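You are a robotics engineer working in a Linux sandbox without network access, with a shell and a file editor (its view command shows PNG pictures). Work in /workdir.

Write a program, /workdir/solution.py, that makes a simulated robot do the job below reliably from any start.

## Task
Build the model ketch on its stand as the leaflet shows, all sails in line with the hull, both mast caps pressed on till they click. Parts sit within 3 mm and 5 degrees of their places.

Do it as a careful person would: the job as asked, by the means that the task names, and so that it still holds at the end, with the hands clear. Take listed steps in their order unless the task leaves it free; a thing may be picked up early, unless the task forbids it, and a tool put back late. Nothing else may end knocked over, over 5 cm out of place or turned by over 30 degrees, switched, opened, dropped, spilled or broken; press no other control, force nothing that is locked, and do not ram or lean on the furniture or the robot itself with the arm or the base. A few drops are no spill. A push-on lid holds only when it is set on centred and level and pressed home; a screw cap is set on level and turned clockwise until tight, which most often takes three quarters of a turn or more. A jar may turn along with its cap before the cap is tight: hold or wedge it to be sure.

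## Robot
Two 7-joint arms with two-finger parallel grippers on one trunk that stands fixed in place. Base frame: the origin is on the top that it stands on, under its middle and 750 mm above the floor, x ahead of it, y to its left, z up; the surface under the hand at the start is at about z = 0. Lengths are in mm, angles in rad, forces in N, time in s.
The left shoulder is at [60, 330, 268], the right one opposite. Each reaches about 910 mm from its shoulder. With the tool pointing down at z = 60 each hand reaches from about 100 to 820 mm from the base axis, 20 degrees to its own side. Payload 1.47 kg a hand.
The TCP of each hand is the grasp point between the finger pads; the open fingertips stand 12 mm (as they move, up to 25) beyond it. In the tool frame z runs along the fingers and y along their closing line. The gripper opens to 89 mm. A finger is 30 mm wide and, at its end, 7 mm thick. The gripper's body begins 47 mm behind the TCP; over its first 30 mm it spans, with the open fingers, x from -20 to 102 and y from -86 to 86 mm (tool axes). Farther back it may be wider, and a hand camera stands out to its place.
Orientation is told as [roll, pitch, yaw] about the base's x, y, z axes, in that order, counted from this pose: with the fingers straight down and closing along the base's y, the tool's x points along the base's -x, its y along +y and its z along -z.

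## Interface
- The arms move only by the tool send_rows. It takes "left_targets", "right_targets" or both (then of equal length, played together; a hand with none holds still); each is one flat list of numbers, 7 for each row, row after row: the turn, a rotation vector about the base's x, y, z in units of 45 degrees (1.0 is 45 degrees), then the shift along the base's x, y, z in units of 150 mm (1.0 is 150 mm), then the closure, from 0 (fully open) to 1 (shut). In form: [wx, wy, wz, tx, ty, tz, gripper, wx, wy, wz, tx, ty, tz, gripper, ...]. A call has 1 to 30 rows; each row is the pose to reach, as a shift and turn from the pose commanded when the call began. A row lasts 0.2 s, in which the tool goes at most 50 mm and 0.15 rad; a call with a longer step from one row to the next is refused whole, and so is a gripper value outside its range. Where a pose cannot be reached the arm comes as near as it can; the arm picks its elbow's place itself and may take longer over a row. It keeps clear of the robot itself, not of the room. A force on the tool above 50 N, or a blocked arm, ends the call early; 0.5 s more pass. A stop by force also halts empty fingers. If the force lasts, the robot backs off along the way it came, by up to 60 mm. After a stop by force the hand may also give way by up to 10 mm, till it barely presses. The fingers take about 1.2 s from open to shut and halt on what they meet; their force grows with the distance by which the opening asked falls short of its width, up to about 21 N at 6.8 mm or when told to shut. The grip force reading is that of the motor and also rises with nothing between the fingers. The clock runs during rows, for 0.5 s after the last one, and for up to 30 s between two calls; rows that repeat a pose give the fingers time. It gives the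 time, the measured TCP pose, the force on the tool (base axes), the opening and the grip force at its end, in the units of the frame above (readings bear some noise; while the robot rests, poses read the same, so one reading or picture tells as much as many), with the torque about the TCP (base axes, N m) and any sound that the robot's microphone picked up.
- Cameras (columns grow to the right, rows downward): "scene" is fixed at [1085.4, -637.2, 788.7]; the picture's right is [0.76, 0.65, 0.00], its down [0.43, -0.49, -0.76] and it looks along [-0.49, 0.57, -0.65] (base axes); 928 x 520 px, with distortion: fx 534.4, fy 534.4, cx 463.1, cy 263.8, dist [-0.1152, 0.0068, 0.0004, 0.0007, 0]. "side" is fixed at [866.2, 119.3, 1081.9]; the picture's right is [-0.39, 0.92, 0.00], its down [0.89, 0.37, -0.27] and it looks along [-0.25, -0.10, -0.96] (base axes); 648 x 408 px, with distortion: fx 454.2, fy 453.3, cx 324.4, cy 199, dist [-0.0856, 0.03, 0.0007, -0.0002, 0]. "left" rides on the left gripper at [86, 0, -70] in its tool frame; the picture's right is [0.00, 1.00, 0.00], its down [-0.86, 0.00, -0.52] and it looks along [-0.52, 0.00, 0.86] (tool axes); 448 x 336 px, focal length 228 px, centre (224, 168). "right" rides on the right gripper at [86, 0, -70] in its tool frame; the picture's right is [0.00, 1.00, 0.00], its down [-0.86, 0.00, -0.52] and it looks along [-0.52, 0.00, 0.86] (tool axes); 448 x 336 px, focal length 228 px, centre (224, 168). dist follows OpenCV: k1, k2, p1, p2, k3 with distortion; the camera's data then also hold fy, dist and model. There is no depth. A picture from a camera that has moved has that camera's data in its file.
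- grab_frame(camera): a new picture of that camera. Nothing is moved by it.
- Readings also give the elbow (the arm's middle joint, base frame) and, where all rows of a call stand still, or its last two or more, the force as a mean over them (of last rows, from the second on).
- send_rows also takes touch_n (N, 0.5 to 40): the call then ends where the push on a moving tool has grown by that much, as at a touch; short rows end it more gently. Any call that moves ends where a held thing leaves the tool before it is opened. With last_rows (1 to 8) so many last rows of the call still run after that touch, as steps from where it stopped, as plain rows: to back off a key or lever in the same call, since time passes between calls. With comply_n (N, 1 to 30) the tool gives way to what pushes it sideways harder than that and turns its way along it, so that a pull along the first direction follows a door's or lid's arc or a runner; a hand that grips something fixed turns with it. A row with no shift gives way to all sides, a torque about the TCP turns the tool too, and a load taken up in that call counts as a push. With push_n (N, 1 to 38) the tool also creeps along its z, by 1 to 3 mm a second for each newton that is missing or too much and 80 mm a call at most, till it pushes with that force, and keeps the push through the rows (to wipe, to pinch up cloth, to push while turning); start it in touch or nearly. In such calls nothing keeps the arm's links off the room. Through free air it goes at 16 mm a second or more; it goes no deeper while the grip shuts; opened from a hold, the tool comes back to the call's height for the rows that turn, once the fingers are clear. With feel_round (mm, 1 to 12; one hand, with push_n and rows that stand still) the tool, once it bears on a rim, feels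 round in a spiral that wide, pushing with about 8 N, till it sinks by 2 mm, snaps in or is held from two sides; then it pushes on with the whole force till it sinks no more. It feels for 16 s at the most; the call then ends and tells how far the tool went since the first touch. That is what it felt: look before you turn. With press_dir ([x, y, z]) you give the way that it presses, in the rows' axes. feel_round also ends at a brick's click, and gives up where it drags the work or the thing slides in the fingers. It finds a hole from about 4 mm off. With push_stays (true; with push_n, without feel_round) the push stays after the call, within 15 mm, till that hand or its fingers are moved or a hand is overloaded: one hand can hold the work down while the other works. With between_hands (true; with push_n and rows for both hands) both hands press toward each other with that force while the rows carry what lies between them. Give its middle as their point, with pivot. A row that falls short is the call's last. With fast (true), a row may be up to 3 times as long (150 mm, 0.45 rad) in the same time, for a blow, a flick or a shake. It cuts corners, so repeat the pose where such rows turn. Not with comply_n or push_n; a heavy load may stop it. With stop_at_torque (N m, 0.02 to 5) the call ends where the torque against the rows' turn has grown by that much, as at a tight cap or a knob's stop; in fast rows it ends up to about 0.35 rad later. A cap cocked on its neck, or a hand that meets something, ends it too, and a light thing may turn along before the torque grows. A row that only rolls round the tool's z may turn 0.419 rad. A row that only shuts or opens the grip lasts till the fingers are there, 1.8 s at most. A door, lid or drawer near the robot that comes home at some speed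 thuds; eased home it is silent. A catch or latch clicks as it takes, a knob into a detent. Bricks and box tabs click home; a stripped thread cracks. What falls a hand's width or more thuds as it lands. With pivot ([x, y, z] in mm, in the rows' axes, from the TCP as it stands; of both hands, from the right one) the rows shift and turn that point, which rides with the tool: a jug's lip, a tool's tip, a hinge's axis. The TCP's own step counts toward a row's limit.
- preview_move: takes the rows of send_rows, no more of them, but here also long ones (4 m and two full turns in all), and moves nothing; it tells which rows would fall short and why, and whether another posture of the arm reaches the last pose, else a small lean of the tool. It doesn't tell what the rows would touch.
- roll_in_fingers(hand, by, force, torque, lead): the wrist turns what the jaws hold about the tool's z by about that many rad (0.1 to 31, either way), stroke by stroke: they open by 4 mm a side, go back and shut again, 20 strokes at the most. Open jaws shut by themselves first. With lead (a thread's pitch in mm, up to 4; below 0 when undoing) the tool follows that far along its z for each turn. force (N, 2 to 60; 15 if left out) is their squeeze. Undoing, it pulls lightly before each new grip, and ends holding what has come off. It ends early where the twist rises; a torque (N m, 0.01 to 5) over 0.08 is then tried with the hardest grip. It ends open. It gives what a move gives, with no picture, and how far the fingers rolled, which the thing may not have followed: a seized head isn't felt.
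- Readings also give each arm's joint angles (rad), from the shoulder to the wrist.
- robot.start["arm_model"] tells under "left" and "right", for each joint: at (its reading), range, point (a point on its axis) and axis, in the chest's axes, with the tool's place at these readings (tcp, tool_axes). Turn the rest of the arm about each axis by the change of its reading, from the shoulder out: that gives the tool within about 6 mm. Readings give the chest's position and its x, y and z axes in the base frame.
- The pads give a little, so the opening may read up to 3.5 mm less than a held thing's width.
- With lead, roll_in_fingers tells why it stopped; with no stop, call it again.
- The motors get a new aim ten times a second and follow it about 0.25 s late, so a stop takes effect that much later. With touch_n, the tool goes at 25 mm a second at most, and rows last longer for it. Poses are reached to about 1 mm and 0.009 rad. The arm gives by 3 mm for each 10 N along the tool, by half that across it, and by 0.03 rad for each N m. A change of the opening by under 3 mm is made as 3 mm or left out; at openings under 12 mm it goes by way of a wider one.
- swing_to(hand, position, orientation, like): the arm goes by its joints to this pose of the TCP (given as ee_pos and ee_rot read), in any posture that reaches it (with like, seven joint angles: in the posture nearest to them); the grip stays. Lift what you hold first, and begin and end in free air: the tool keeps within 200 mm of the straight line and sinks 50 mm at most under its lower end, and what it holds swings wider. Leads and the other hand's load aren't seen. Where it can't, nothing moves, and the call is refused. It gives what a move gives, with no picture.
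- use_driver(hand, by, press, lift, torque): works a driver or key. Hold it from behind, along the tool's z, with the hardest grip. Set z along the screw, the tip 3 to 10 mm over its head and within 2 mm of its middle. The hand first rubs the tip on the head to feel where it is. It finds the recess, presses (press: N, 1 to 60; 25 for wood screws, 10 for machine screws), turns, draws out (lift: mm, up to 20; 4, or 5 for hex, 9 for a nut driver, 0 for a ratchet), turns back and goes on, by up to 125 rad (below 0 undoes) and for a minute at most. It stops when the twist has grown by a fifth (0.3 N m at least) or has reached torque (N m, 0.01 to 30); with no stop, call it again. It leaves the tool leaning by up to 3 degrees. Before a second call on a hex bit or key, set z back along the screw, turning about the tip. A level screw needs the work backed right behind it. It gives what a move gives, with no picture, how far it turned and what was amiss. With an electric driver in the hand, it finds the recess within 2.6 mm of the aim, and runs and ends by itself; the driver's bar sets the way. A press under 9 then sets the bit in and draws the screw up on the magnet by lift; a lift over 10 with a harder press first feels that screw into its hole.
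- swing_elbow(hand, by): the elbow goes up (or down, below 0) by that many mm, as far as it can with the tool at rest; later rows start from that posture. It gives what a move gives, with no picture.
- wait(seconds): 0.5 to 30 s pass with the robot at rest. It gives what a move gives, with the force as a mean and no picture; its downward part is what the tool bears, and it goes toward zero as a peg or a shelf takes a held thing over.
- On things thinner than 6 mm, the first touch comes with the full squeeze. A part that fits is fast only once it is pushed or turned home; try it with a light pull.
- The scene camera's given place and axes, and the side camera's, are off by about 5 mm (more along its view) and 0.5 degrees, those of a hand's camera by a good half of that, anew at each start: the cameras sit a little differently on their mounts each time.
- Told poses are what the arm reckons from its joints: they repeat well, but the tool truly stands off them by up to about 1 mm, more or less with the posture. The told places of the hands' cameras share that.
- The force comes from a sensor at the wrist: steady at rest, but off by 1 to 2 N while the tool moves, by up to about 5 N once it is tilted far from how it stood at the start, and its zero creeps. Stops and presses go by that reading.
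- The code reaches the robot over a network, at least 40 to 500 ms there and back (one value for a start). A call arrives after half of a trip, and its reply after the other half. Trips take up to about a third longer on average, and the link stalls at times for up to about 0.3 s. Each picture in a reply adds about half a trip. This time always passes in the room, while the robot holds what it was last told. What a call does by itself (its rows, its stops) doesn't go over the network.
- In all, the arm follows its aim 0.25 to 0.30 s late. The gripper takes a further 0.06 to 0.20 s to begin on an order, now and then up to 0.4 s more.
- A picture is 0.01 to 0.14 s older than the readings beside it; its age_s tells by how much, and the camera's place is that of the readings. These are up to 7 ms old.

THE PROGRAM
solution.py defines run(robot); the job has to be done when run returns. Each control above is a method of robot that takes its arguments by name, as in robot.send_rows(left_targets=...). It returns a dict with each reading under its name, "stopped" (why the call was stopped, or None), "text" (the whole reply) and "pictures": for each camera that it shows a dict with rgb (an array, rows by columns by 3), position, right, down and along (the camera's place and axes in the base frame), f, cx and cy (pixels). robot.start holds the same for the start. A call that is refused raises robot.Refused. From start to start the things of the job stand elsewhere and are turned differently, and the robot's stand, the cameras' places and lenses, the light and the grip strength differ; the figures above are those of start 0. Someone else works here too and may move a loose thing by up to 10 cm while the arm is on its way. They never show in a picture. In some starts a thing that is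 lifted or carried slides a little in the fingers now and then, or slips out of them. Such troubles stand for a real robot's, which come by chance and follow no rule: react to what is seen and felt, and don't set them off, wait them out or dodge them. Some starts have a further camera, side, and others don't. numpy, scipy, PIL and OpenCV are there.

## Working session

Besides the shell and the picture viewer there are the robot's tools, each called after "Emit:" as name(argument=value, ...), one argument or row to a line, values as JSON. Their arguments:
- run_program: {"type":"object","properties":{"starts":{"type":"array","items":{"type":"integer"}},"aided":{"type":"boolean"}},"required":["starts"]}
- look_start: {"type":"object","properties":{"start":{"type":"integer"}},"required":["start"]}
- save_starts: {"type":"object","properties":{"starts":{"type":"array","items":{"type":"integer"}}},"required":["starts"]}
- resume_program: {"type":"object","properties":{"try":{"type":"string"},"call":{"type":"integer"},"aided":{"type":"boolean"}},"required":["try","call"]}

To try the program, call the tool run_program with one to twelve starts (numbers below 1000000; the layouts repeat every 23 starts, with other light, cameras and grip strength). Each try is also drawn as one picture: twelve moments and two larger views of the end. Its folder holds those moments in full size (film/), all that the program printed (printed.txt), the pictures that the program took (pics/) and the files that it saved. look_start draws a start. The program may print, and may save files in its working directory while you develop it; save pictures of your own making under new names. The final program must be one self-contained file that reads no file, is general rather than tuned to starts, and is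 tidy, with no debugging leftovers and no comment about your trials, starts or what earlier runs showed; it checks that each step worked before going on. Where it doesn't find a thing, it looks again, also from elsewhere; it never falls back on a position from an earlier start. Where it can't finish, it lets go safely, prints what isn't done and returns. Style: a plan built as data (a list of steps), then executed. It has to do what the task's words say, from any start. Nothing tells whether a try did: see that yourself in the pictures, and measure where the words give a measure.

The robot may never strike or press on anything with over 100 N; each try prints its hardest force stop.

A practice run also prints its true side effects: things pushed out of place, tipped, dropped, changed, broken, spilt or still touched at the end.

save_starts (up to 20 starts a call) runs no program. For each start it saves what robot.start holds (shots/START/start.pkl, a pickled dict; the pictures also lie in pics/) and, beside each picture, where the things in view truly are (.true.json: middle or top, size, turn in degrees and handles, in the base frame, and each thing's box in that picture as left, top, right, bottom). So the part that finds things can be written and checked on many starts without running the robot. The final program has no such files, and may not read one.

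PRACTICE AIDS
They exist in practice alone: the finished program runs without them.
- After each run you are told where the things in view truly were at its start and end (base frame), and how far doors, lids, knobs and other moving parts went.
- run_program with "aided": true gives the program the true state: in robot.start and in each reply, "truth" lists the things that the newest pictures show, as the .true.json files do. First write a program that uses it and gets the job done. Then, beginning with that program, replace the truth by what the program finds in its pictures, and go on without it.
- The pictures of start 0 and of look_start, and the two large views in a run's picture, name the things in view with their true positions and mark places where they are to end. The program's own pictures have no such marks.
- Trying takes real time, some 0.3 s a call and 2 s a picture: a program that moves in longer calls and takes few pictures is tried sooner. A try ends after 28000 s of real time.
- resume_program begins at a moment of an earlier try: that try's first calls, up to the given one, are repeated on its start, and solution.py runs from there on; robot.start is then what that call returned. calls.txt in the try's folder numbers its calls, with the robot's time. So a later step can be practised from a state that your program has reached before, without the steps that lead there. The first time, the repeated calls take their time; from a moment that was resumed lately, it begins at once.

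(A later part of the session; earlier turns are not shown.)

View /workdir/v/a.png

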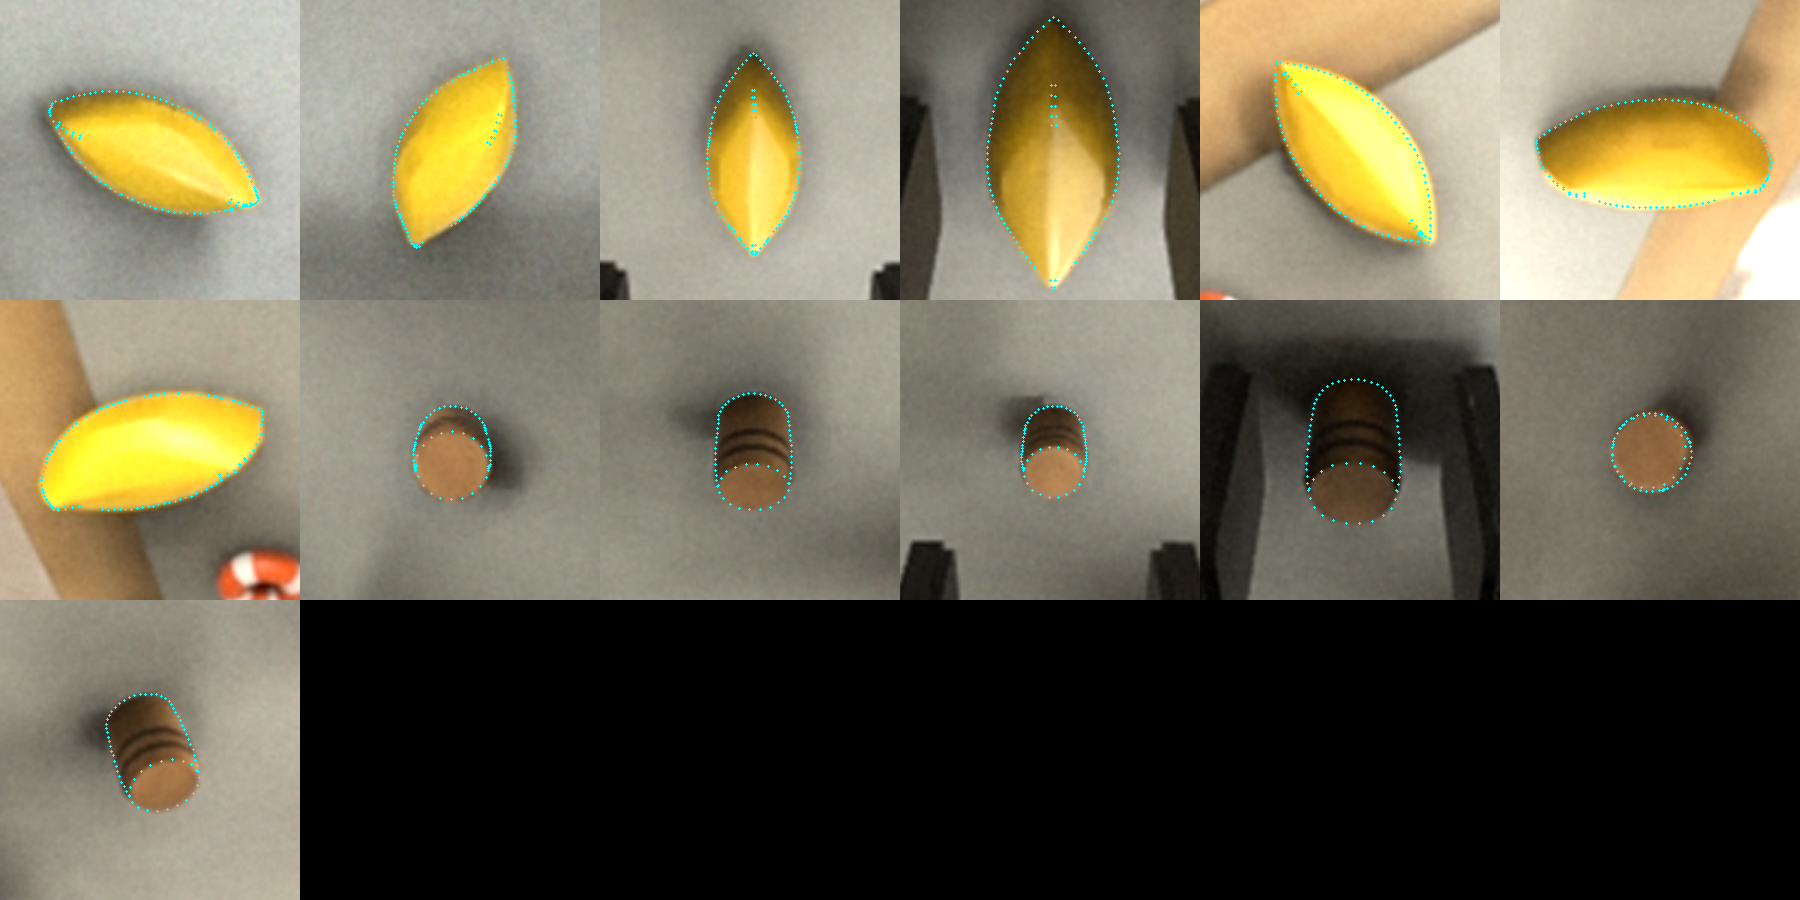

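```bash
cd /workdir; wc -l dev/p*.py dev/d1.py; cat dev/p1_core.py dev/p2_parts.py
```

```text
  228 dev/p1_core.py
  146 dev/p2_parts.py
  142 dev/p3_view.py
  108 dev/p4_fit.py
  127 dev/p5_arm.py
  245 dev/p6_plan.py
   22 dev/p7_find.py
  380 dev/p8_job.py
  103 dev/d1.py
 1501 total
"""Builds the model ketch on its stand, step by step as the leaflet shows."""
import itertools
import operator
from dataclasses import dataclass, field
from functools import cache, cached_property

import cv2
import numpy as np
from scipy.spatial import ConvexHull, cKDTree
from scipy.spatial.transform import Rotation

# ---------------------------------------------------------------- frames (mm, 4 x 4 poses)

EX, EY, EZ = np.eye(3)
TOOL_DOWN = np.diag([-1.0, 1.0, -1.0, 1.0])
FAR = 20.0  # clearances are not told apart beyond this


def unit(v):
    v = np.asarray(v, float)
    return v / np.maximum(np.linalg.norm(v, axis=-1, keepdims=True), 1e-12)


def shift(x=0.0, y=0.0, z=0.0):
    pose = np.eye(4)
    pose[:3, 3] = x, y, z
    return pose


def turn(axis, degrees=None):
    """A turn about an axis; without degrees, the axis is a rotation vector in rad."""
    vector = np.asarray(axis, float) if degrees is None else unit(axis) * np.radians(degrees)
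    pose = np.eye(4)
    pose[:3, :3] = cv2.Rodrigues(vector)[0]
    return pose


def twist(d):
    """The pose for a shift (mm) and a rotation vector (degrees)."""
    return shift(*d[:3]) @ turn(np.radians(d[3:6]))


def inv(pose):
    out = np.eye(4)
    out[:3, :3] = pose[:3, :3].T
    out[:3, 3] = -pose[:3, :3].T @ pose[:3, 3]
    return out


def apply(pose, points):
    return np.asarray(points, float) @ pose[:3, :3].T + pose[:3, 3]


def rotvec(pose):
    return Rotation.from_matrix(pose[:3, :3]).as_rotvec()


def gap(a, b):
    """How far two poses are apart: mm and degrees."""
    return np.linalg.norm(a[:3, 3] - b[:3, 3]), np.degrees(np.linalg.norm(rotvec(inv(a) @ b)))


def angle(u, v):
    return np.degrees(np.arccos(np.clip(unit(u) @ unit(v), -1, 1)))


def between(a, b, s):
    pose = turn(rotvec(b @ inv(a)) * s) @ a
    pose[:3, 3] = a[:3, 3] + (b[:3, 3] - a[:3, 3]) * s
    return pose


def align(u, v):
    """The least turn that takes direction u to direction v."""
    axis = np.cross(unit(u), unit(v))
    if np.linalg.norm(axis) < 1e-6:
        axis = np.cross(u, EX if abs(unit(u)[0]) < 0.9 else EY)
    return turn(axis, angle(u, v))


def about(point, rotation):
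    return shift(*point) @ rotation @ shift(*-np.asarray(point, float))


def heading(pose):
    return np.degrees(np.arctan2(pose[1, 0], pose[0, 0]))


# ---------------------------------------------------------------- shapes

class Solid:
    """A convex body lofted through rings of corners. A flat one (one ring) is a mere outline."""

    def __init__(self, rings, colour=None, drawn=True, creased=True):
        rings = np.asarray(rings, float)
        self.colour, self.drawn = colour, drawn
        self.corners = rings.reshape(-1, 3)
        count, size = rings.shape[:2]
        ring, step = np.arange(size), (np.arange(size) + 1) % size
        ends = [unit(np.cross(r - r.mean(0), r[step] - r.mean(0)).sum(0)) for r in (rings[0], rings[-1])]
        if count == 1:
            self.planes = None
            self.edges = np.c_[ring, step]
            self.normals = np.tile(ends[0], (size, 2, 1))
            self.sharp = np.ones(size, bool)
            return
        hand = np.sign(ends[0] @ (rings[-1].mean(0) - rings[0].mean(0)))
        sides = hand * unit(np.cross(rings[1:, step] - rings[:-1], rings[1:] - rings[:-1, step]))
        bands = np.concatenate([np.tile(-hand * ends[0], (1, size, 1)), sides, np.tile(hand * ends[1], (1, size, 1))])
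        edges = [np.c_[ring, step] + k * size for k in range(count)]
        normals = [np.stack([bands[k], bands[k + 1]], 1) for k in range(count)]
        edges += [np.c_[ring, ring + size] + k * size for k in range(count - 1)]
        normals += [np.stack([sides[k], sides[k, ring - 1]], 1) for k in range(count - 1)]
        self.edges, self.normals = np.concatenate(edges), np.concatenate(normals)
        self.sharp = creased & ((self.normals[:, 0] * self.normals[:, 1]).sum(1) < 0.6)
        self.planes = np.unique(ConvexHull(self.corners).equations.round(4), axis=0)
        self.middle = (self.corners.min(0) + self.corners.max(0)) / 2
        self.radius = np.linalg.norm(self.corners - self.middle, axis=1).max()

    def depth(self, points):
        """How far points lie inside (below 0: at least so far outside)."""
        return -(points @ self.planes[:, :3].T + self.planes[:, 3]).max(1)

    def hides(self, eye, points, slack):
        """Which of the points this body hides from the eye."""
        rays = points - eye
        along = np.clip(rays @ (self.middle - eye) / (rays * rays).sum(1), 0, 1)
        near = np.flatnonzero(np.linalg.norm(eye + rays * along[:, None] - self.middle, axis=1) < self.radius + 3)
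        hidden = np.zeros(len(points), bool)
        if len(near):
            rate = rays[near] @ self.planes[:, :3].T
            rate[rate == 0] = 1e-9
            cut = -(self.planes[:, :3] @ eye + self.planes[:, 3] + slack) / rate
            enter = np.where(rate < 0, cut, 0).max(1)
            hidden[near] = enter < np.where(rate > 0, cut, 1).min(1).clip(max=1)
        return hidden


def rectangle(x0, x1, y0, y1, z):
    return [(x0, y0, z), (x1, y0, z), (x1, y1, z), (x0, y1, z)]


def circle(x, y, z, radius, corners=20):
    a = np.linspace(0, 2 * np.pi, corners, endpoint=False)
    radius = radius * 2 / (1 + np.cos(np.pi / corners))
    return np.c_[x + radius * np.cos(a), y + radius * np.sin(a), np.full(corners, z)]


def box(x0, x1, half, z0, z1, colour, y=0.0, **more):
    return Solid([rectangle(x0, x1, y - half, y + half, z) for z in (z0, z1)], colour, **more)


def lathe(x, profile, colour, y=0.0, pose=np.eye(4), **more):
    """A round body from pairs of height and radius."""
    return Solid([apply(pose, circle(x, y, z, r)) for z, r in profile], colour, **more)


def plate(outline, half, colour, **more):
    """A plate in the plane y = 0 from pairs of x and z."""
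    return Solid([[(x, y, z) for x, z in outline] for y in (-half, half)], colour, **more)


def mark(outline):
    return Solid([outline])


class Shape:
    """A rigid thing made of solids, with sample points on its edges and on its skin."""

    def __init__(self, *solids, spacing=2.0):
        self.solids, self.spacing = [s for s in solids if s.planes is not None], spacing
        self.planes = np.concatenate([s.planes for s in self.solids])
        self.first_planes = np.cumsum([0] + [len(s.planes) for s in self.solids[:-1]])
        self.corners = np.concatenate([s.corners for s in solids])
        low, high = self.corners.min(0), self.corners.max(0)
        self.middle, self.size = (low + high) / 2, high - low
        self.radius = np.linalg.norm(self.corners - self.middle, axis=1).max()
        starts = np.cumsum([0] + [len(s.corners) for s in solids])
        drawn = [(s, start) for s, start in zip(solids, starts) if s.drawn]
        edges = np.concatenate([s.edges + start for s, start in drawn])
        spans = self.corners[edges[:, 1]] - self.corners[edges[:, 0]]
        lengths = np.linalg.norm(spans, axis=1)
        counts = np.where(lengths > 0.3, np.maximum(1, np.round(lengths / spacing)), 0).astype(int)
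        owner = np.repeat(np.arange(len(edges)), counts)
        self.ends = edges[owner]
        self.share = np.concatenate([(np.arange(n) + 0.5) / max(n, 1) for n in counts])[:, None]
        self.points = self.corners[self.ends[:, 0]] + spans[owner] * self.share
        self.tangents = unit(spans)[owner]
        self.lengths = (lengths / np.maximum(counts, 1))[owner]
        self.normals = np.concatenate([s.normals for s, _ in drawn])[owner]
        self.sharp = np.concatenate([s.sharp for s, _ in drawn])[owner]

    @cached_property
    def skin(self):
        """Points all over the surface, and the solid that each belongs to."""
        pitch, points, owners = 1.5 * self.spacing, [], []
        for k, solid in enumerate(self.solids):
            found = [solid.corners]
            for triangle in solid.corners[ConvexHull(solid.corners).simplices]:
                n = int(np.ptp(triangle, axis=0).max() / pitch * 1.5) + 1
                i, j = np.triu_indices(n + 1)
                found.append(np.c_[i, j - i, n - j] @ triangle / n)
            found = np.concatenate(found)
            found = found[np.unique(np.floor(found / pitch), axis=0, return_index=True)[1]]
            points.append(found)
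            owners.append(np.full(len(found), k))
        return np.concatenate(points), np.concatenate(owners)

    def distance(self, points):
        """How near the nearest of the points comes to the shape (below 0: inside)."""
        points = points[(np.abs(points - self.middle) < self.size / 2 + FAR).all(1)]
        if not len(points):
            return FAR
        heights = self.planes[:, :3] @ points.T + self.planes[:, 3:]
        return min(FAR, np.maximum.reduceat(heights, self.first_planes).min())

    def hides(self, eye, points, slack):
        hidden = np.zeros(len(points), bool)
        for solid in self.solids:
            rest = np.flatnonzero(~hidden)
            hidden[rest] = solid.hides(eye, points[rest], slack)
        return hidden

    def outline(self, eye):
        """The edge samples that an eye at this place (in the shape's frame) sees."""
        facing = np.einsum("nij,nj->ni", self.normals, eye - self.points) > 0
        index = np.flatnonzero((facing[:, 0] != facing[:, 1]) | (self.sharp & facing[:, 0]))
        return index[~self.hides(eye, self.points[index], 0.12)]


# ---------------------------------------------------------------- the hand

def finger_tip(opening):
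    """How far the fingertips stand beyond the TCP."""
    return np.sqrt(55.0 ** 2 - (opening / 2 - 8.9) ** 2) - 30.0


def finger_poses(opening):
    return [turn(EZ, a) @ shift(0, opening / 2, finger_tip(opening)) for a in (0, 180)]


PAD = [(-13, -1.7), (13, -1.7), (14.3, -3), (14.3, -36), (13, -37.2), (-13, -37.2), (-14.3, -36), (-14.3, -3)]
FINGER = Shape(Solid([[(x, y, z) for x, z in PAD] for y in (0.1, 2.1)], creased=False),
               box(-15.4, 15.4, 2.5, -39, -1.9, None, 4.6, creased=False), box(-7.9, 7.9, 3.4, -48, -11.9, None, 10.5, creased=False),
               Solid([[(x, y, z) for y, z in ((4, -40), (14, -37), (51, -59), (43, -85), (0, -85))] for x in (-18, 18)],
                     drawn=False))
FINGER_BULK = Shape(box(-15.5, 15.5, 3.5, -45, 0, None, 3.5), *FINGER.solids[2:])
PALM = Shape(Solid([rectangle(-24, 24, -50, 50, -45), rectangle(-38, 38, -50, 50, -150)]),
             lathe(0, [(-292, 38), (-150, 38)], None),
             plate([(72, -80), (94, -60), (108, -84), (86, -101)], 15, None),
             plate([(36, -115), (78, -86), (86, -96), (36, -128)], 6, None), spacing=20)


# ---------------------------------------------------------------- the kit (x to the bow, z up, as built)

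@dataclass
class Pinch:
    """Where the pads may bear on a part, and how wide it is there."""
    point: tuple
    width: float
    across: tuple = (0, 1, 0)
    cost: float = 0.0


@dataclass(eq=False)
class Kind:
    """What is known of a part."""
    shape: Shape
    pinches: list = ()
    symmetry: int = 1  # how many turns about its z leave it the same
    entry: float = 0.0  # how far it travels from first meeting its seat till it is home
    way: tuple = (0, 0, -1)  # the direction of that travel
    holder: np.ndarray = None  # its pose in the tray's holder, if it comes in one
    draw: float = 0.0  # how far it has to be drawn up to be clear of that holder
    skews: tuple = (0,)  # by how many degrees the jaws may sit askew on it
    firm: float = 2.5  # the push (N) at which it counts as stopped


def waterline(stern, bow, beam, transom, stem, z):
    u = np.linspace(-1, 1, 21)
    half = np.where(u < 0, beam - (beam - transom) * np.abs(u) ** 2.25, beam - (beam - stem) * np.abs(u) ** 2.6)
    side = np.c_[np.interp(u, (-1, 1), (stern, bow)), -half, np.full(21, z)]
    return np.r_[side, side[::-1] * (1, -1, 1)]


def lens(length, width, z):
    u = np.linspace(-1, 1, 13)
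    side = np.c_[u * length, -0.3 - width * (1 - np.abs(u) ** 2.2), np.full(13, z)]
    return np.r_[side, side[::-1] * (1, -1, 1)]


def mast(height):
    shape = Shape(lathe(0, [(0, 1.7), (4, 3.85), (height - 24, 3.85)], "orange"),
                  lathe(0, [(height - 24, 3.85), (height - 4, 3.85), (height, 1.7)], "white"))
    return shape, [Pinch((0, 0, height - 20), 7.7), Pinch((0, 0, height - 50), 7.7, cost=0.5)]


def sail(height, sheet, colour):
    shape = Shape(lathe(0, [(0, 6.8), (height, 6.8)], colour), mark(circle(0, 0, height, 4.1)), plate(sheet, 1.6, colour))
    return shape, [Pinch((0, 0, height - 12), 13.6), Pinch((0, 0, height - 30), 13.6, cost=0.3)]


def hull_pinches(z, width):
    return [Pinch((x, 0, z), width, cost=abs(x) / 30) for x in (0, -30, 25)]


ROUND = 24
LYING = turn(EY, 90)
RED_TOP = (-142, 154, 27, 11.9, 0.4)
RED_HULL = Shape(
    Solid([waterline(-125, 115, 9, 4, 0.4, 0), waterline(-137, 148, 23.5, 10, 0.4, 15), waterline(*RED_TOP, 25)],
          "red", drawn=False),
    mark(waterline(*RED_TOP, 25)), *[lathe(x, [(25, 4), (33.6, 4), (35, 2.5)], "brass") for x in (-70, 60)], spacing=3)
BLUE_HULL = Shape(
    Solid([waterline(*RED_TOP, -22), waterline(-155.3, 163.6, 29.2, 16.9, 2.2, 0)], "deck"),
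    box(-148.5, -137.5, 5.5, 0, 12.5, "brass"), mark(rectangle(-147.3, -138.7, -4.3, 4.3, 12.5)),
    *[lathe(x, [(0, 7.8), (24, 7.8)], "brass") for x in (-95, 50)], *[mark(circle(x, 0, 24, 5.5)) for x in (-95, 50)],
    box(-76, -48, 11, 0, 4, "teak"), lathe(-29, [(0, 2.9), (8.4, 2.9)], "teak"), box(1, 25, 5, 0, 4, "teak"),
    box(69, 83, 7, 0, 4, "teak"), box(93.4, 112.6, 4.1, 0, 15.4, "brass"), box(116, 120, 6, 0, 10.3, "brass"),
    box(128, 152, 6.5, 0, 10.4, "brass"), spacing=2.5)
RUDDER = Shape(
    box(-3, 3, 3, 0, 14.6, "orange"), box(-25.4, 7.7, 5.8, 14.6, 26, "white"),
    lathe(0, [(7.7, 2.1), (30.6, 2.1)], "orange", pose=shift(z=23.1) @ LYING),
    plate([(-23, 14.6), (-34.7, -24.2), (-32.8, -41), (-11.7, -41), (-11.7, 14.6)], 2, "tan"))
BOWSPRIT = Shape(
    Solid([apply(LYING, rectangle(-w, w, -w, w, z)) for z, w in ((0, 2.7), (2, 4), (61, 4))], "orange"),
    lathe(0, [(61, 3.8), (79, 3)], "orange", pose=LYING), lathe(0, [(79, 3), (94.5, 2.5)], "white", pose=LYING))
CABIN = Shape(box(-18.3, 18.3, 15.4, 0, 19.4, "teak"), lathe(0, [(19.4, 3.2), (28, 3.2)], "brass"))
HATCH = Shape(Solid([rectangle(-w, w, -w, w, z) for z, w in ((0, 10.9), (11.8, 10.9), (14, 9.8))], "green"))
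DINGHY = Shape(Solid([lens(26.4, 11.2, 0), lens(26, 10.9, 8), lens(22.9, 8.2, 13), lens(20.5, 0.4, 17)], "yellow"))
CASK = Shape(lathe(0, [(0, 7.5), (6, 7.7), (14, 7.7), (20, 7.5)], "oak"))
BUOY = Shape(lathe(0, [(4.2 * (1 - np.cos(a)), 7.7 + 4.2 * np.sin(a)) for a in np.linspace(0, np.pi, 7)], "buoy"),
             mark(circle(0, 0, 5, 3.7)))
CAP = Shape(lathe(0, [(0, 7.1), (13.1, 7.1), (15.7, 6), (17.6, 4), (18.5, 2.4)], "brass"),
            mark(circle(0, 0, 0, 5.8)[::-1]))
FORESAIL = Shape(box(-8, 8, 2, 0, 21, "canvas"), plate([(-39.4, 23), (99.5, 17), (-39.3, 151.1)], 1.5, "canvas"))

KINDS = {
    "red hull": Kind(RED_HULL, hull_pinches(22, 54), entry=12, skews=(0, -8, 8, -16, 16, -24, 24)),
    "blue hull": Kind(BLUE_HULL, hull_pinches(-3, 57.8), entry=10, skews=(0, -8, 8, -16, 16, -24, 24)),
    "rudder": Kind(RUDDER, [Pinch((-8, 0, 21), 11.8)], entry=12.5, holder=shift(-335, -100, 45), draw=15, firm=0.9),
    "bowsprit": Kind(BOWSPRIT, [Pinch((54, 0, 1), 8)], entry=32, way=(-1, 0, 0), holder=shift(277, -100, 14)),
    "cask": Kind(CASK, [Pinch((0, 0, 12), 15.4), Pinch((0, 0, 16), 15.4, cost=1)], ROUND, entry=8.4),
    "cabin": Kind(CABIN, [Pinch((0, 0, 11), 30.8), Pinch((0, 0, 11), 36.6, EX, 1)], 2, entry=5),
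    "dinghy": Kind(DINGHY, [Pinch((0, 0, 7), 23.5), Pinch((0, 0, 6), 53, EX, 2)], 2, entry=5),
    "hatch": Kind(HATCH, [Pinch((0, 0, 8), 21.8)], 4, entry=5),
    "lifebuoy": Kind(BUOY, [Pinch((0, 0, 4.2), 23.8)], ROUND, entry=9),
    "short mast": Kind(*mast(120), ROUND, entry=24, holder=shift(-380, -25, 0), draw=24),
    "long mast": Kind(*mast(196), ROUND, entry=24, holder=shift(410, -25, 0), draw=24),
    "small sail": Kind(*sail(80, [(-6, 11), (-83.5, 12.7), (-56.3, 106.5), (-6, 80)], "tan"), entry=96,
                       holder=shift(-245, 5, 0), draw=80),
    "large sail": Kind(*sail(94, [(-6, 12.4), (-127.6, 15), (-90, 132), (-6, 93)], "tan"), entry=172,
                       holder=shift(-220, 90, 0), draw=94),
    "topsail": Kind(*sail(63, [(-6, 3.3), (-84.1, 41), (-6, 62)], "canvas"), entry=78, holder=shift(410, 90, 0), draw=63),
    "foresail": Kind(FORESAIL, [Pinch((x, 0, z), 3) for x, z in ((15, 80), (35, 60), (-5, 100))], entry=16,
                     holder=shift(270, 10, 0), draw=16),
    "cap": Kind(CAP, [Pinch((0, 0, 8), 14.2)], ROUND, entry=12),
}

BOARD_HEIGHT = 11.0
BOARD = Shape(box(-405, 435, 170, -BOARD_HEIGHT, 0, "grey", -50), spacing=8)
STAND = Shape(box(-99.5, 99.5, 39.6, 0, 17.3, "slate"),
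              *[lathe(x, [(17.3, 9.6), (30, 7.7)], "brass") for x in (-45, 45)],
              *[lathe(x, [(30, 3.4), (40.5, 3.4), (42, 2.2)], "brass") for x in (-45, 45)], spacing=3)
TRAY = Shape(*BOARD.solids, *STAND.solids, spacing=6)
HOLDERS = Shape(
    *[lathe(x, [(0, 13), (24, 13)], "teak", -25) for x in (-380, 410)], box(-342.8, -327.2, 7.6, 0, 57, "teak", -100),
    box(256.7, 283.3, 7.4, 0, 16, "teak", 10), *[box(x - 3, x + 3, 11, 0, 10, "teak", -100) for x in (291, 335)],
    *[lathe(x, [(0, 3.8), (height, 3.8)], "teak", y, drawn=False)
      for x, y, height in ((-245, 5, 60), (-220, 90, 60), (410, 90, 50))])
LEANING = turn(EY, 63.2)
LEAFLET = Shape(Solid([apply(LEANING, rectangle(-303, 0, -210.4, 210.4, z)) for z in (-3, 0)], "white"),
                *[mark(apply(LEANING, rectangle(-98.5 - 87.6 * row, -10.9 - 87.6 * row, 100 * column, 100 * column + 100, 0.1)))
                  for row in range(3) for column in range(-2, 2) if (row + column) % 2], spacing=8)
```

```bash
cd /workdir; cat dev/p3_view.py dev/p4_fit.py
```

```text
# ---------------------------------------------------------------- pictures and fitting

def camera_pose(picture):
    pose = np.eye(4)
    axes = np.array([picture[k] for k in ("right", "down", "along")], float).T
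    pose[:3, :3] = Rotation.from_matrix(axes).as_matrix()
    pose[:3, 3] = picture["position"]
    return pose


@dataclass(eq=False)
class Body:
    """A pose that can be fitted: a part, or a camera's mount. It is told in its carrier's frame."""
    pose: np.ndarray
    shape: Shape = None
    name: str = ""
    carrier: str = None
    pivot: tuple = None  # the point that it turns about in a fit, if not its middle

    @property
    def centre(self):
        return apply(self.pose, self.pivot or (self.shape.middle if self.shape else (0, 0, 0)))


def obscured(eye, points, blockers, place=lambda body: body.pose):
    """Which points lie behind one of the blocking bodies."""
    hidden = np.zeros(len(points), bool)
    rays = unit(points - eye)
    for other in blockers:
        pose = place(other)
        to_middle = apply(pose, other.shape.middle) - eye
        near = ~hidden & (to_middle @ to_middle - (rays @ to_middle) ** 2 < (other.shape.radius + 3) ** 2)
        if near.any():
            back = inv(pose)
            hidden[near] = other.shape.hides(apply(back, eye), apply(back, points[near]), -1.0 if other.name == "finger" else 0.3)
    return hidden


class View:
    """A picture with its camera: a mount on a tool that stood at a known pose."""

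    def __init__(self, picture, mount, tool=np.eye(4), side=None, opening=None):
        self.mount, self.tool, self.side, self.opening = mount, tool, side, opening
        self.focal = np.array([picture["f"], picture.get("fy", picture["f"])], float)
        self.centre = np.array([picture["cx"], picture["cy"]], float) - 0.5
        rgb = np.ascontiguousarray(picture["rgb"])
        if picture.get("dist") is not None:
            matrix = np.array([[self.focal[0], 0, self.centre[0]], [0, self.focal[1], self.centre[1]], [0, 0, 1]])
            rgb = cv2.undistort(rgb, matrix, np.asarray(picture["dist"], float))
        self.rgb = rgb
        self.size = np.array(rgb.shape[1::-1])
        smooth = cv2.GaussianBlur(rgb.astype(np.float32), (0, 0), 0.7)
        self.image = smooth @ np.float32([[0.17, 0.8, 0], [0.17, -0.8, 0.8], [0.17, 0, -0.8]])
        self.grains = {}

    @property
    def pose(self):
        return self.tool @ self.mount.pose

    def place(self, body):
        """A body's pose in the camera's frame."""
        return inv(self.mount.pose if body.carrier == self.side and self.side else self.pose) @ body.pose

    def pixels(self, points):
        """Pixels of points given in the camera's frame."""
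        return points[..., :2] / np.maximum(points[..., 2:], 1e-3) * self.focal + self.centre

    def project(self, points):
        return self.pixels(apply(inv(self.pose), points))

    def inside(self, pixels, border=3):
        return ((pixels > border) & (pixels < self.size - 1 - border)).all(-1)

    def rays(self, pixels):
        flat = (np.asarray(pixels, float) - self.centre) / self.focal
        return unit(np.concatenate([flat, np.ones_like(flat[..., :1])], -1) @ self.pose[:3, :3].T)

    def on_level(self, pixels, z):
        rays, eye = self.rays(pixels), self.pose[:3, 3]
        return eye + rays * (z - eye[2]) / np.minimum(rays[..., 2:], -1e-3)

    def sample(self, pixels, image=None):
        """The image's values at pixels given as a 2-D array of (u, v)."""
        pixels = pixels.astype(np.float32)
        return cv2.remap(self.image if image is None else image, pixels[..., 0], pixels[..., 1],
                         cv2.INTER_LINEAR, borderMode=cv2.BORDER_REPLICATE)

    def edges(self, body, blockers=()):
        """A body's visible edge samples: index, pixel, normal in the picture and length in pixels."""
        pose = self.place(body)
        index = body.shape.outline(inv(pose)[:3, 3])
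        points = apply(pose, body.shape.points[index])
        keep = (points[:, 2] > 20) & self.inside(self.pixels(points))
        index, points = index[keep], points[keep]
        keep = ~obscured(np.zeros(3), points, [b for b in blockers if b is not body], self.place)
        index, points = index[keep], points[keep]
        pixels = self.pixels(points)
        along = self.pixels(points + body.shape.tangents[index] @ pose[:3, :3].T * 0.1) - pixels
        lengths = np.linalg.norm(along, axis=1) * 10 * body.shape.lengths[index]
        return index, pixels, unit(along)[:, ::-1] * (1, -1), lengths

    def contrast(self, pixels, normals, offsets):
        """The strength of the colour step across edges, at offsets (pixels) along their normals."""
        lines = pixels[:, None] + normals[:, None] * np.asarray(offsets)[None, :, None]
        across, along = 0.5 * normals[:, None], normals[:, None, ::-1] * (1, -1)
        step = sum(self.sample(lines + across + k * along) - self.sample(lines - across + k * along) for k in (-1, 0, 1))
        return np.linalg.norm(step, axis=2) / 3

    def match(self, pixels, normals, reach):
        """For each edge sample, the offset of the likeliest edge in the picture and the trust in it."""
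        offsets = np.arange(-reach - 1, reach + 1.01, 0.5)
        strength = self.contrast(pixels, normals, offsets)
        before, here, after = strength[:, :-2], strength[:, 1:-1], strength[:, 2:]
        worth = (here >= before) * (here > after) * here / (here + 8) * np.exp(-0.5 * (offsets[1:-1] / reach) ** 2)
        rows, best = np.arange(len(pixels)), worth.argmax(1)
        a, b, c = before[rows, best], here[rows, best], after[rows, best]
        offset = offsets[best + 1] + 0.25 * np.clip((a - c) / np.minimum(a - 2 * b + c, -1e-6), -1, 1)
        return offset, (worth[rows, best] > 0) * b ** 2 / (b ** 2 + 16)

    def grain(self, blur):
        """The direction of the edges at each pixel, as the cosine and sine of twice its angle; 0 where there are none."""
        if blur not in self.grains:
            du, dv = (cv2.Sobel(self.image, cv2.CV_32F, k, 1 - k, scale=1 / 8) for k in (1, 0))
            uu, vv, uv = (du * du).sum(2), (dv * dv).sum(2), (du * dv).sum(2)
            grain = np.dstack([uu - vv, 2 * uv]) / (cv2.dilate(uu + vv, np.ones((3, 3))) + 1.5)[..., None]
            self.grains[blur] = cv2.GaussianBlur(grain, (0, 0), blur) * max(1, 0.8 * blur) if blur else grain
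        return self.grains[blur]

    def support(self, body, shifts, blockers, blur):
        """The length (pixels) of a body's outline that lies on edges, for each shift of it, and its whole length."""
        index, _, normals, lengths = self.edges(body, [*blockers, *fingers_of(self)] if body.name != "finger" else [])
        if not len(index):
            return np.zeros(len(shifts)), 0.0
        whole, skip = lengths.sum(), 1 + len(index) // 250 if len(shifts) > 1 else 1
        index, normals, lengths = index[::skip], normals[::skip], lengths[::skip]
        place = self.place(body)
        moves = shifts @ (place[:3, :3] @ body.pose[:3, :3].T).T
        pixels = self.pixels(np.float32(apply(place, body.shape.points[index])) + np.float32(moves)[:, None])
        wanted = np.c_[normals[:, 0] ** 2 - normals[:, 1] ** 2, 2 * normals.prod(1)] * lengths[:, None]
        return self.sample(pixels, self.grain(blur)).reshape(len(shifts), -1) @ wanted.ravel() * whole / lengths.sum(), whole


def fingers_of(view):
    """The two fingers of the hand that carries a view's camera."""
    if view.side is None:
        return []
    return [Body(pose, FINGER, "finger", view.side) for pose in finger_poses(view.opening)]


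STILL = np.zeros((1, 3))
first = operator.itemgetter(0)


def grid(reach, step):
    """Shifts that fill a box."""
    axes = [np.arange(-int(r / step), int(r / step) + 1) * step for r in reach]
    return np.stack(np.meshgrid(*axes), -1).reshape(-1, 3)


def agreement(terms, blockers=(), shifts=STILL, blur=0):
    """The share of the bodies' outlines that lies on edges in their views, for each shift of the bodies."""
    found = [view.support(body, shifts, blockers, blur) for view, body in terms]
    return sum(f[0] for f in found) / (sum(f[1] for f in found) + 25)


def fit(terms, free, blockers=(), reaches=(6, 4, 3, 2, 2)):
    """Moves the free bodies till their edges lie on those in the pictures.

    terms: pairs of view and body. free: for each body, how far it may be off in shift (mm) and
    turn (degrees), in its carrier's axes. Gives the spread that is left for each body.
    """
    bodies = list(free)
    before = [b.pose.copy() for b in bodies]
    pivots = [b.centre for b in bodies]
    spread = np.concatenate([free[b] for b in bodies]).astype(float).clip(1e-3)
    change = np.zeros(len(spread))

    def set_pose(k, d):
        bodies[k].pose = about(pivots[k], twist(d)) @ before[k]

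    for reach in reaches:
        found = []
        for view, body in terms:
            hiding = [] if body.name == "finger" else [*blockers, *fingers_of(view)]
            index, pixels, normals, lengths = view.edges(body, hiding)
            if len(index):
                offset, trust = view.match(pixels, normals, reach)
                found.append((view, body, body.shape.points[index], pixels + normals * offset[:, None], normals,
                              trust * np.minimum(lengths, 4)))

        def miss(view, body, points, targets, normals, _):
            return ((view.pixels(apply(view.place(body), points)) - targets) * normals).sum(1)

        for _ in range(2):
            hessian, slope = np.diag(spread ** -2), change / spread ** 2
            for term in found:
                misses = miss(*term)
                jacobian = np.zeros((len(misses), len(change)))
                for k, body in enumerate(bodies):
                    if body is term[1] or body is term[0].mount:
                        for j in range(6):
                            set_pose(k, change[6 * k:6 * k + 6] + 0.01 * np.eye(6)[j])
                            jacobian[:, 6 * k + j] = (miss(*term) - misses) / 0.01
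                        set_pose(k, change[6 * k:6 * k + 6])
                weights = 0.5 * term[5] / (1 + (misses / (0.33 * reach)) ** 2) ** 2
                hessian += jacobian.T @ (jacobian * weights[:, None])
                slope = slope + jacobian.T @ (weights * misses)
            change -= np.linalg.solve(hessian, slope)
            for k in range(len(bodies)):
                set_pose(k, change[6 * k:6 * k + 6])
    left = np.sqrt(np.diag(np.linalg.inv(hessian)))
    return {body: left[6 * k:6 * k + 6] for k, body in enumerate(bodies)}


def sweep(body, views, blockers, poses, reach, coarseness=1.0):
    """Tries a body at each of the poses, shifted within a box. Gives the best agreement and pose for each, best first."""
    body.pose = poses[0]
    pixel = min(np.linalg.norm(apply(view.place(body), body.shape.middle)) / view.focal[0] for view in views)
    shifts = grid(reach, 1.5 * pixel * coarseness)
    shun = 0.02 * ((shifts / np.maximum(reach, 1e-3)) ** 2).sum(1)
    tried = []
    for body.pose in poses:
        scores = agreement([(view, body) for view in views], blockers, shifts, coarseness) - shun
        tried.append((scores.max(), shift(*shifts[scores.argmax()]) @ body.pose))
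    return sorted(tried, key=first, reverse=True)


def seek(body, views, blockers, poses, reach, spread, keep=3, coarseness=1.0):
    """Leaves a body where it fits best, near one of the poses. Gives its agreement."""
    terms, fitted = [(view, body) for view in views], []
    for _, body.pose in sweep(body, views, blockers, poses, reach, coarseness)[:keep]:
        fit(terms, {body: spread}, blockers, (4, 3, 2, 2))
        fitted.append((agreement(terms, blockers)[0], body.pose))
    score, body.pose = max(fitted, key=first)
    return score


def track(body, views, blockers, spread, reach, turns=((0, 0, 0),)):
    """Fits a body where it is believed to be, unless it fits much better a little way off. Gives its agreement."""
    terms, believed, middle = [(view, body) for view in views], body.pose, body.centre
    fit(terms, {body: spread}, blockers, (4, 3, 2, 2))
    score, near = agreement(terms, blockers)[0], body.pose
    poses = [about(middle, turn(np.radians(degrees))) @ believed for degrees in turns]
    other = seek(body, views, blockers, poses, reach, np.maximum(spread, np.r_[np.abs(reach) / 4, np.ptp(turns, axis=0) / 8]), 2)
    if other > max(score + 0.08, 0.35):
        return other
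    body.pose = near
    return score
```

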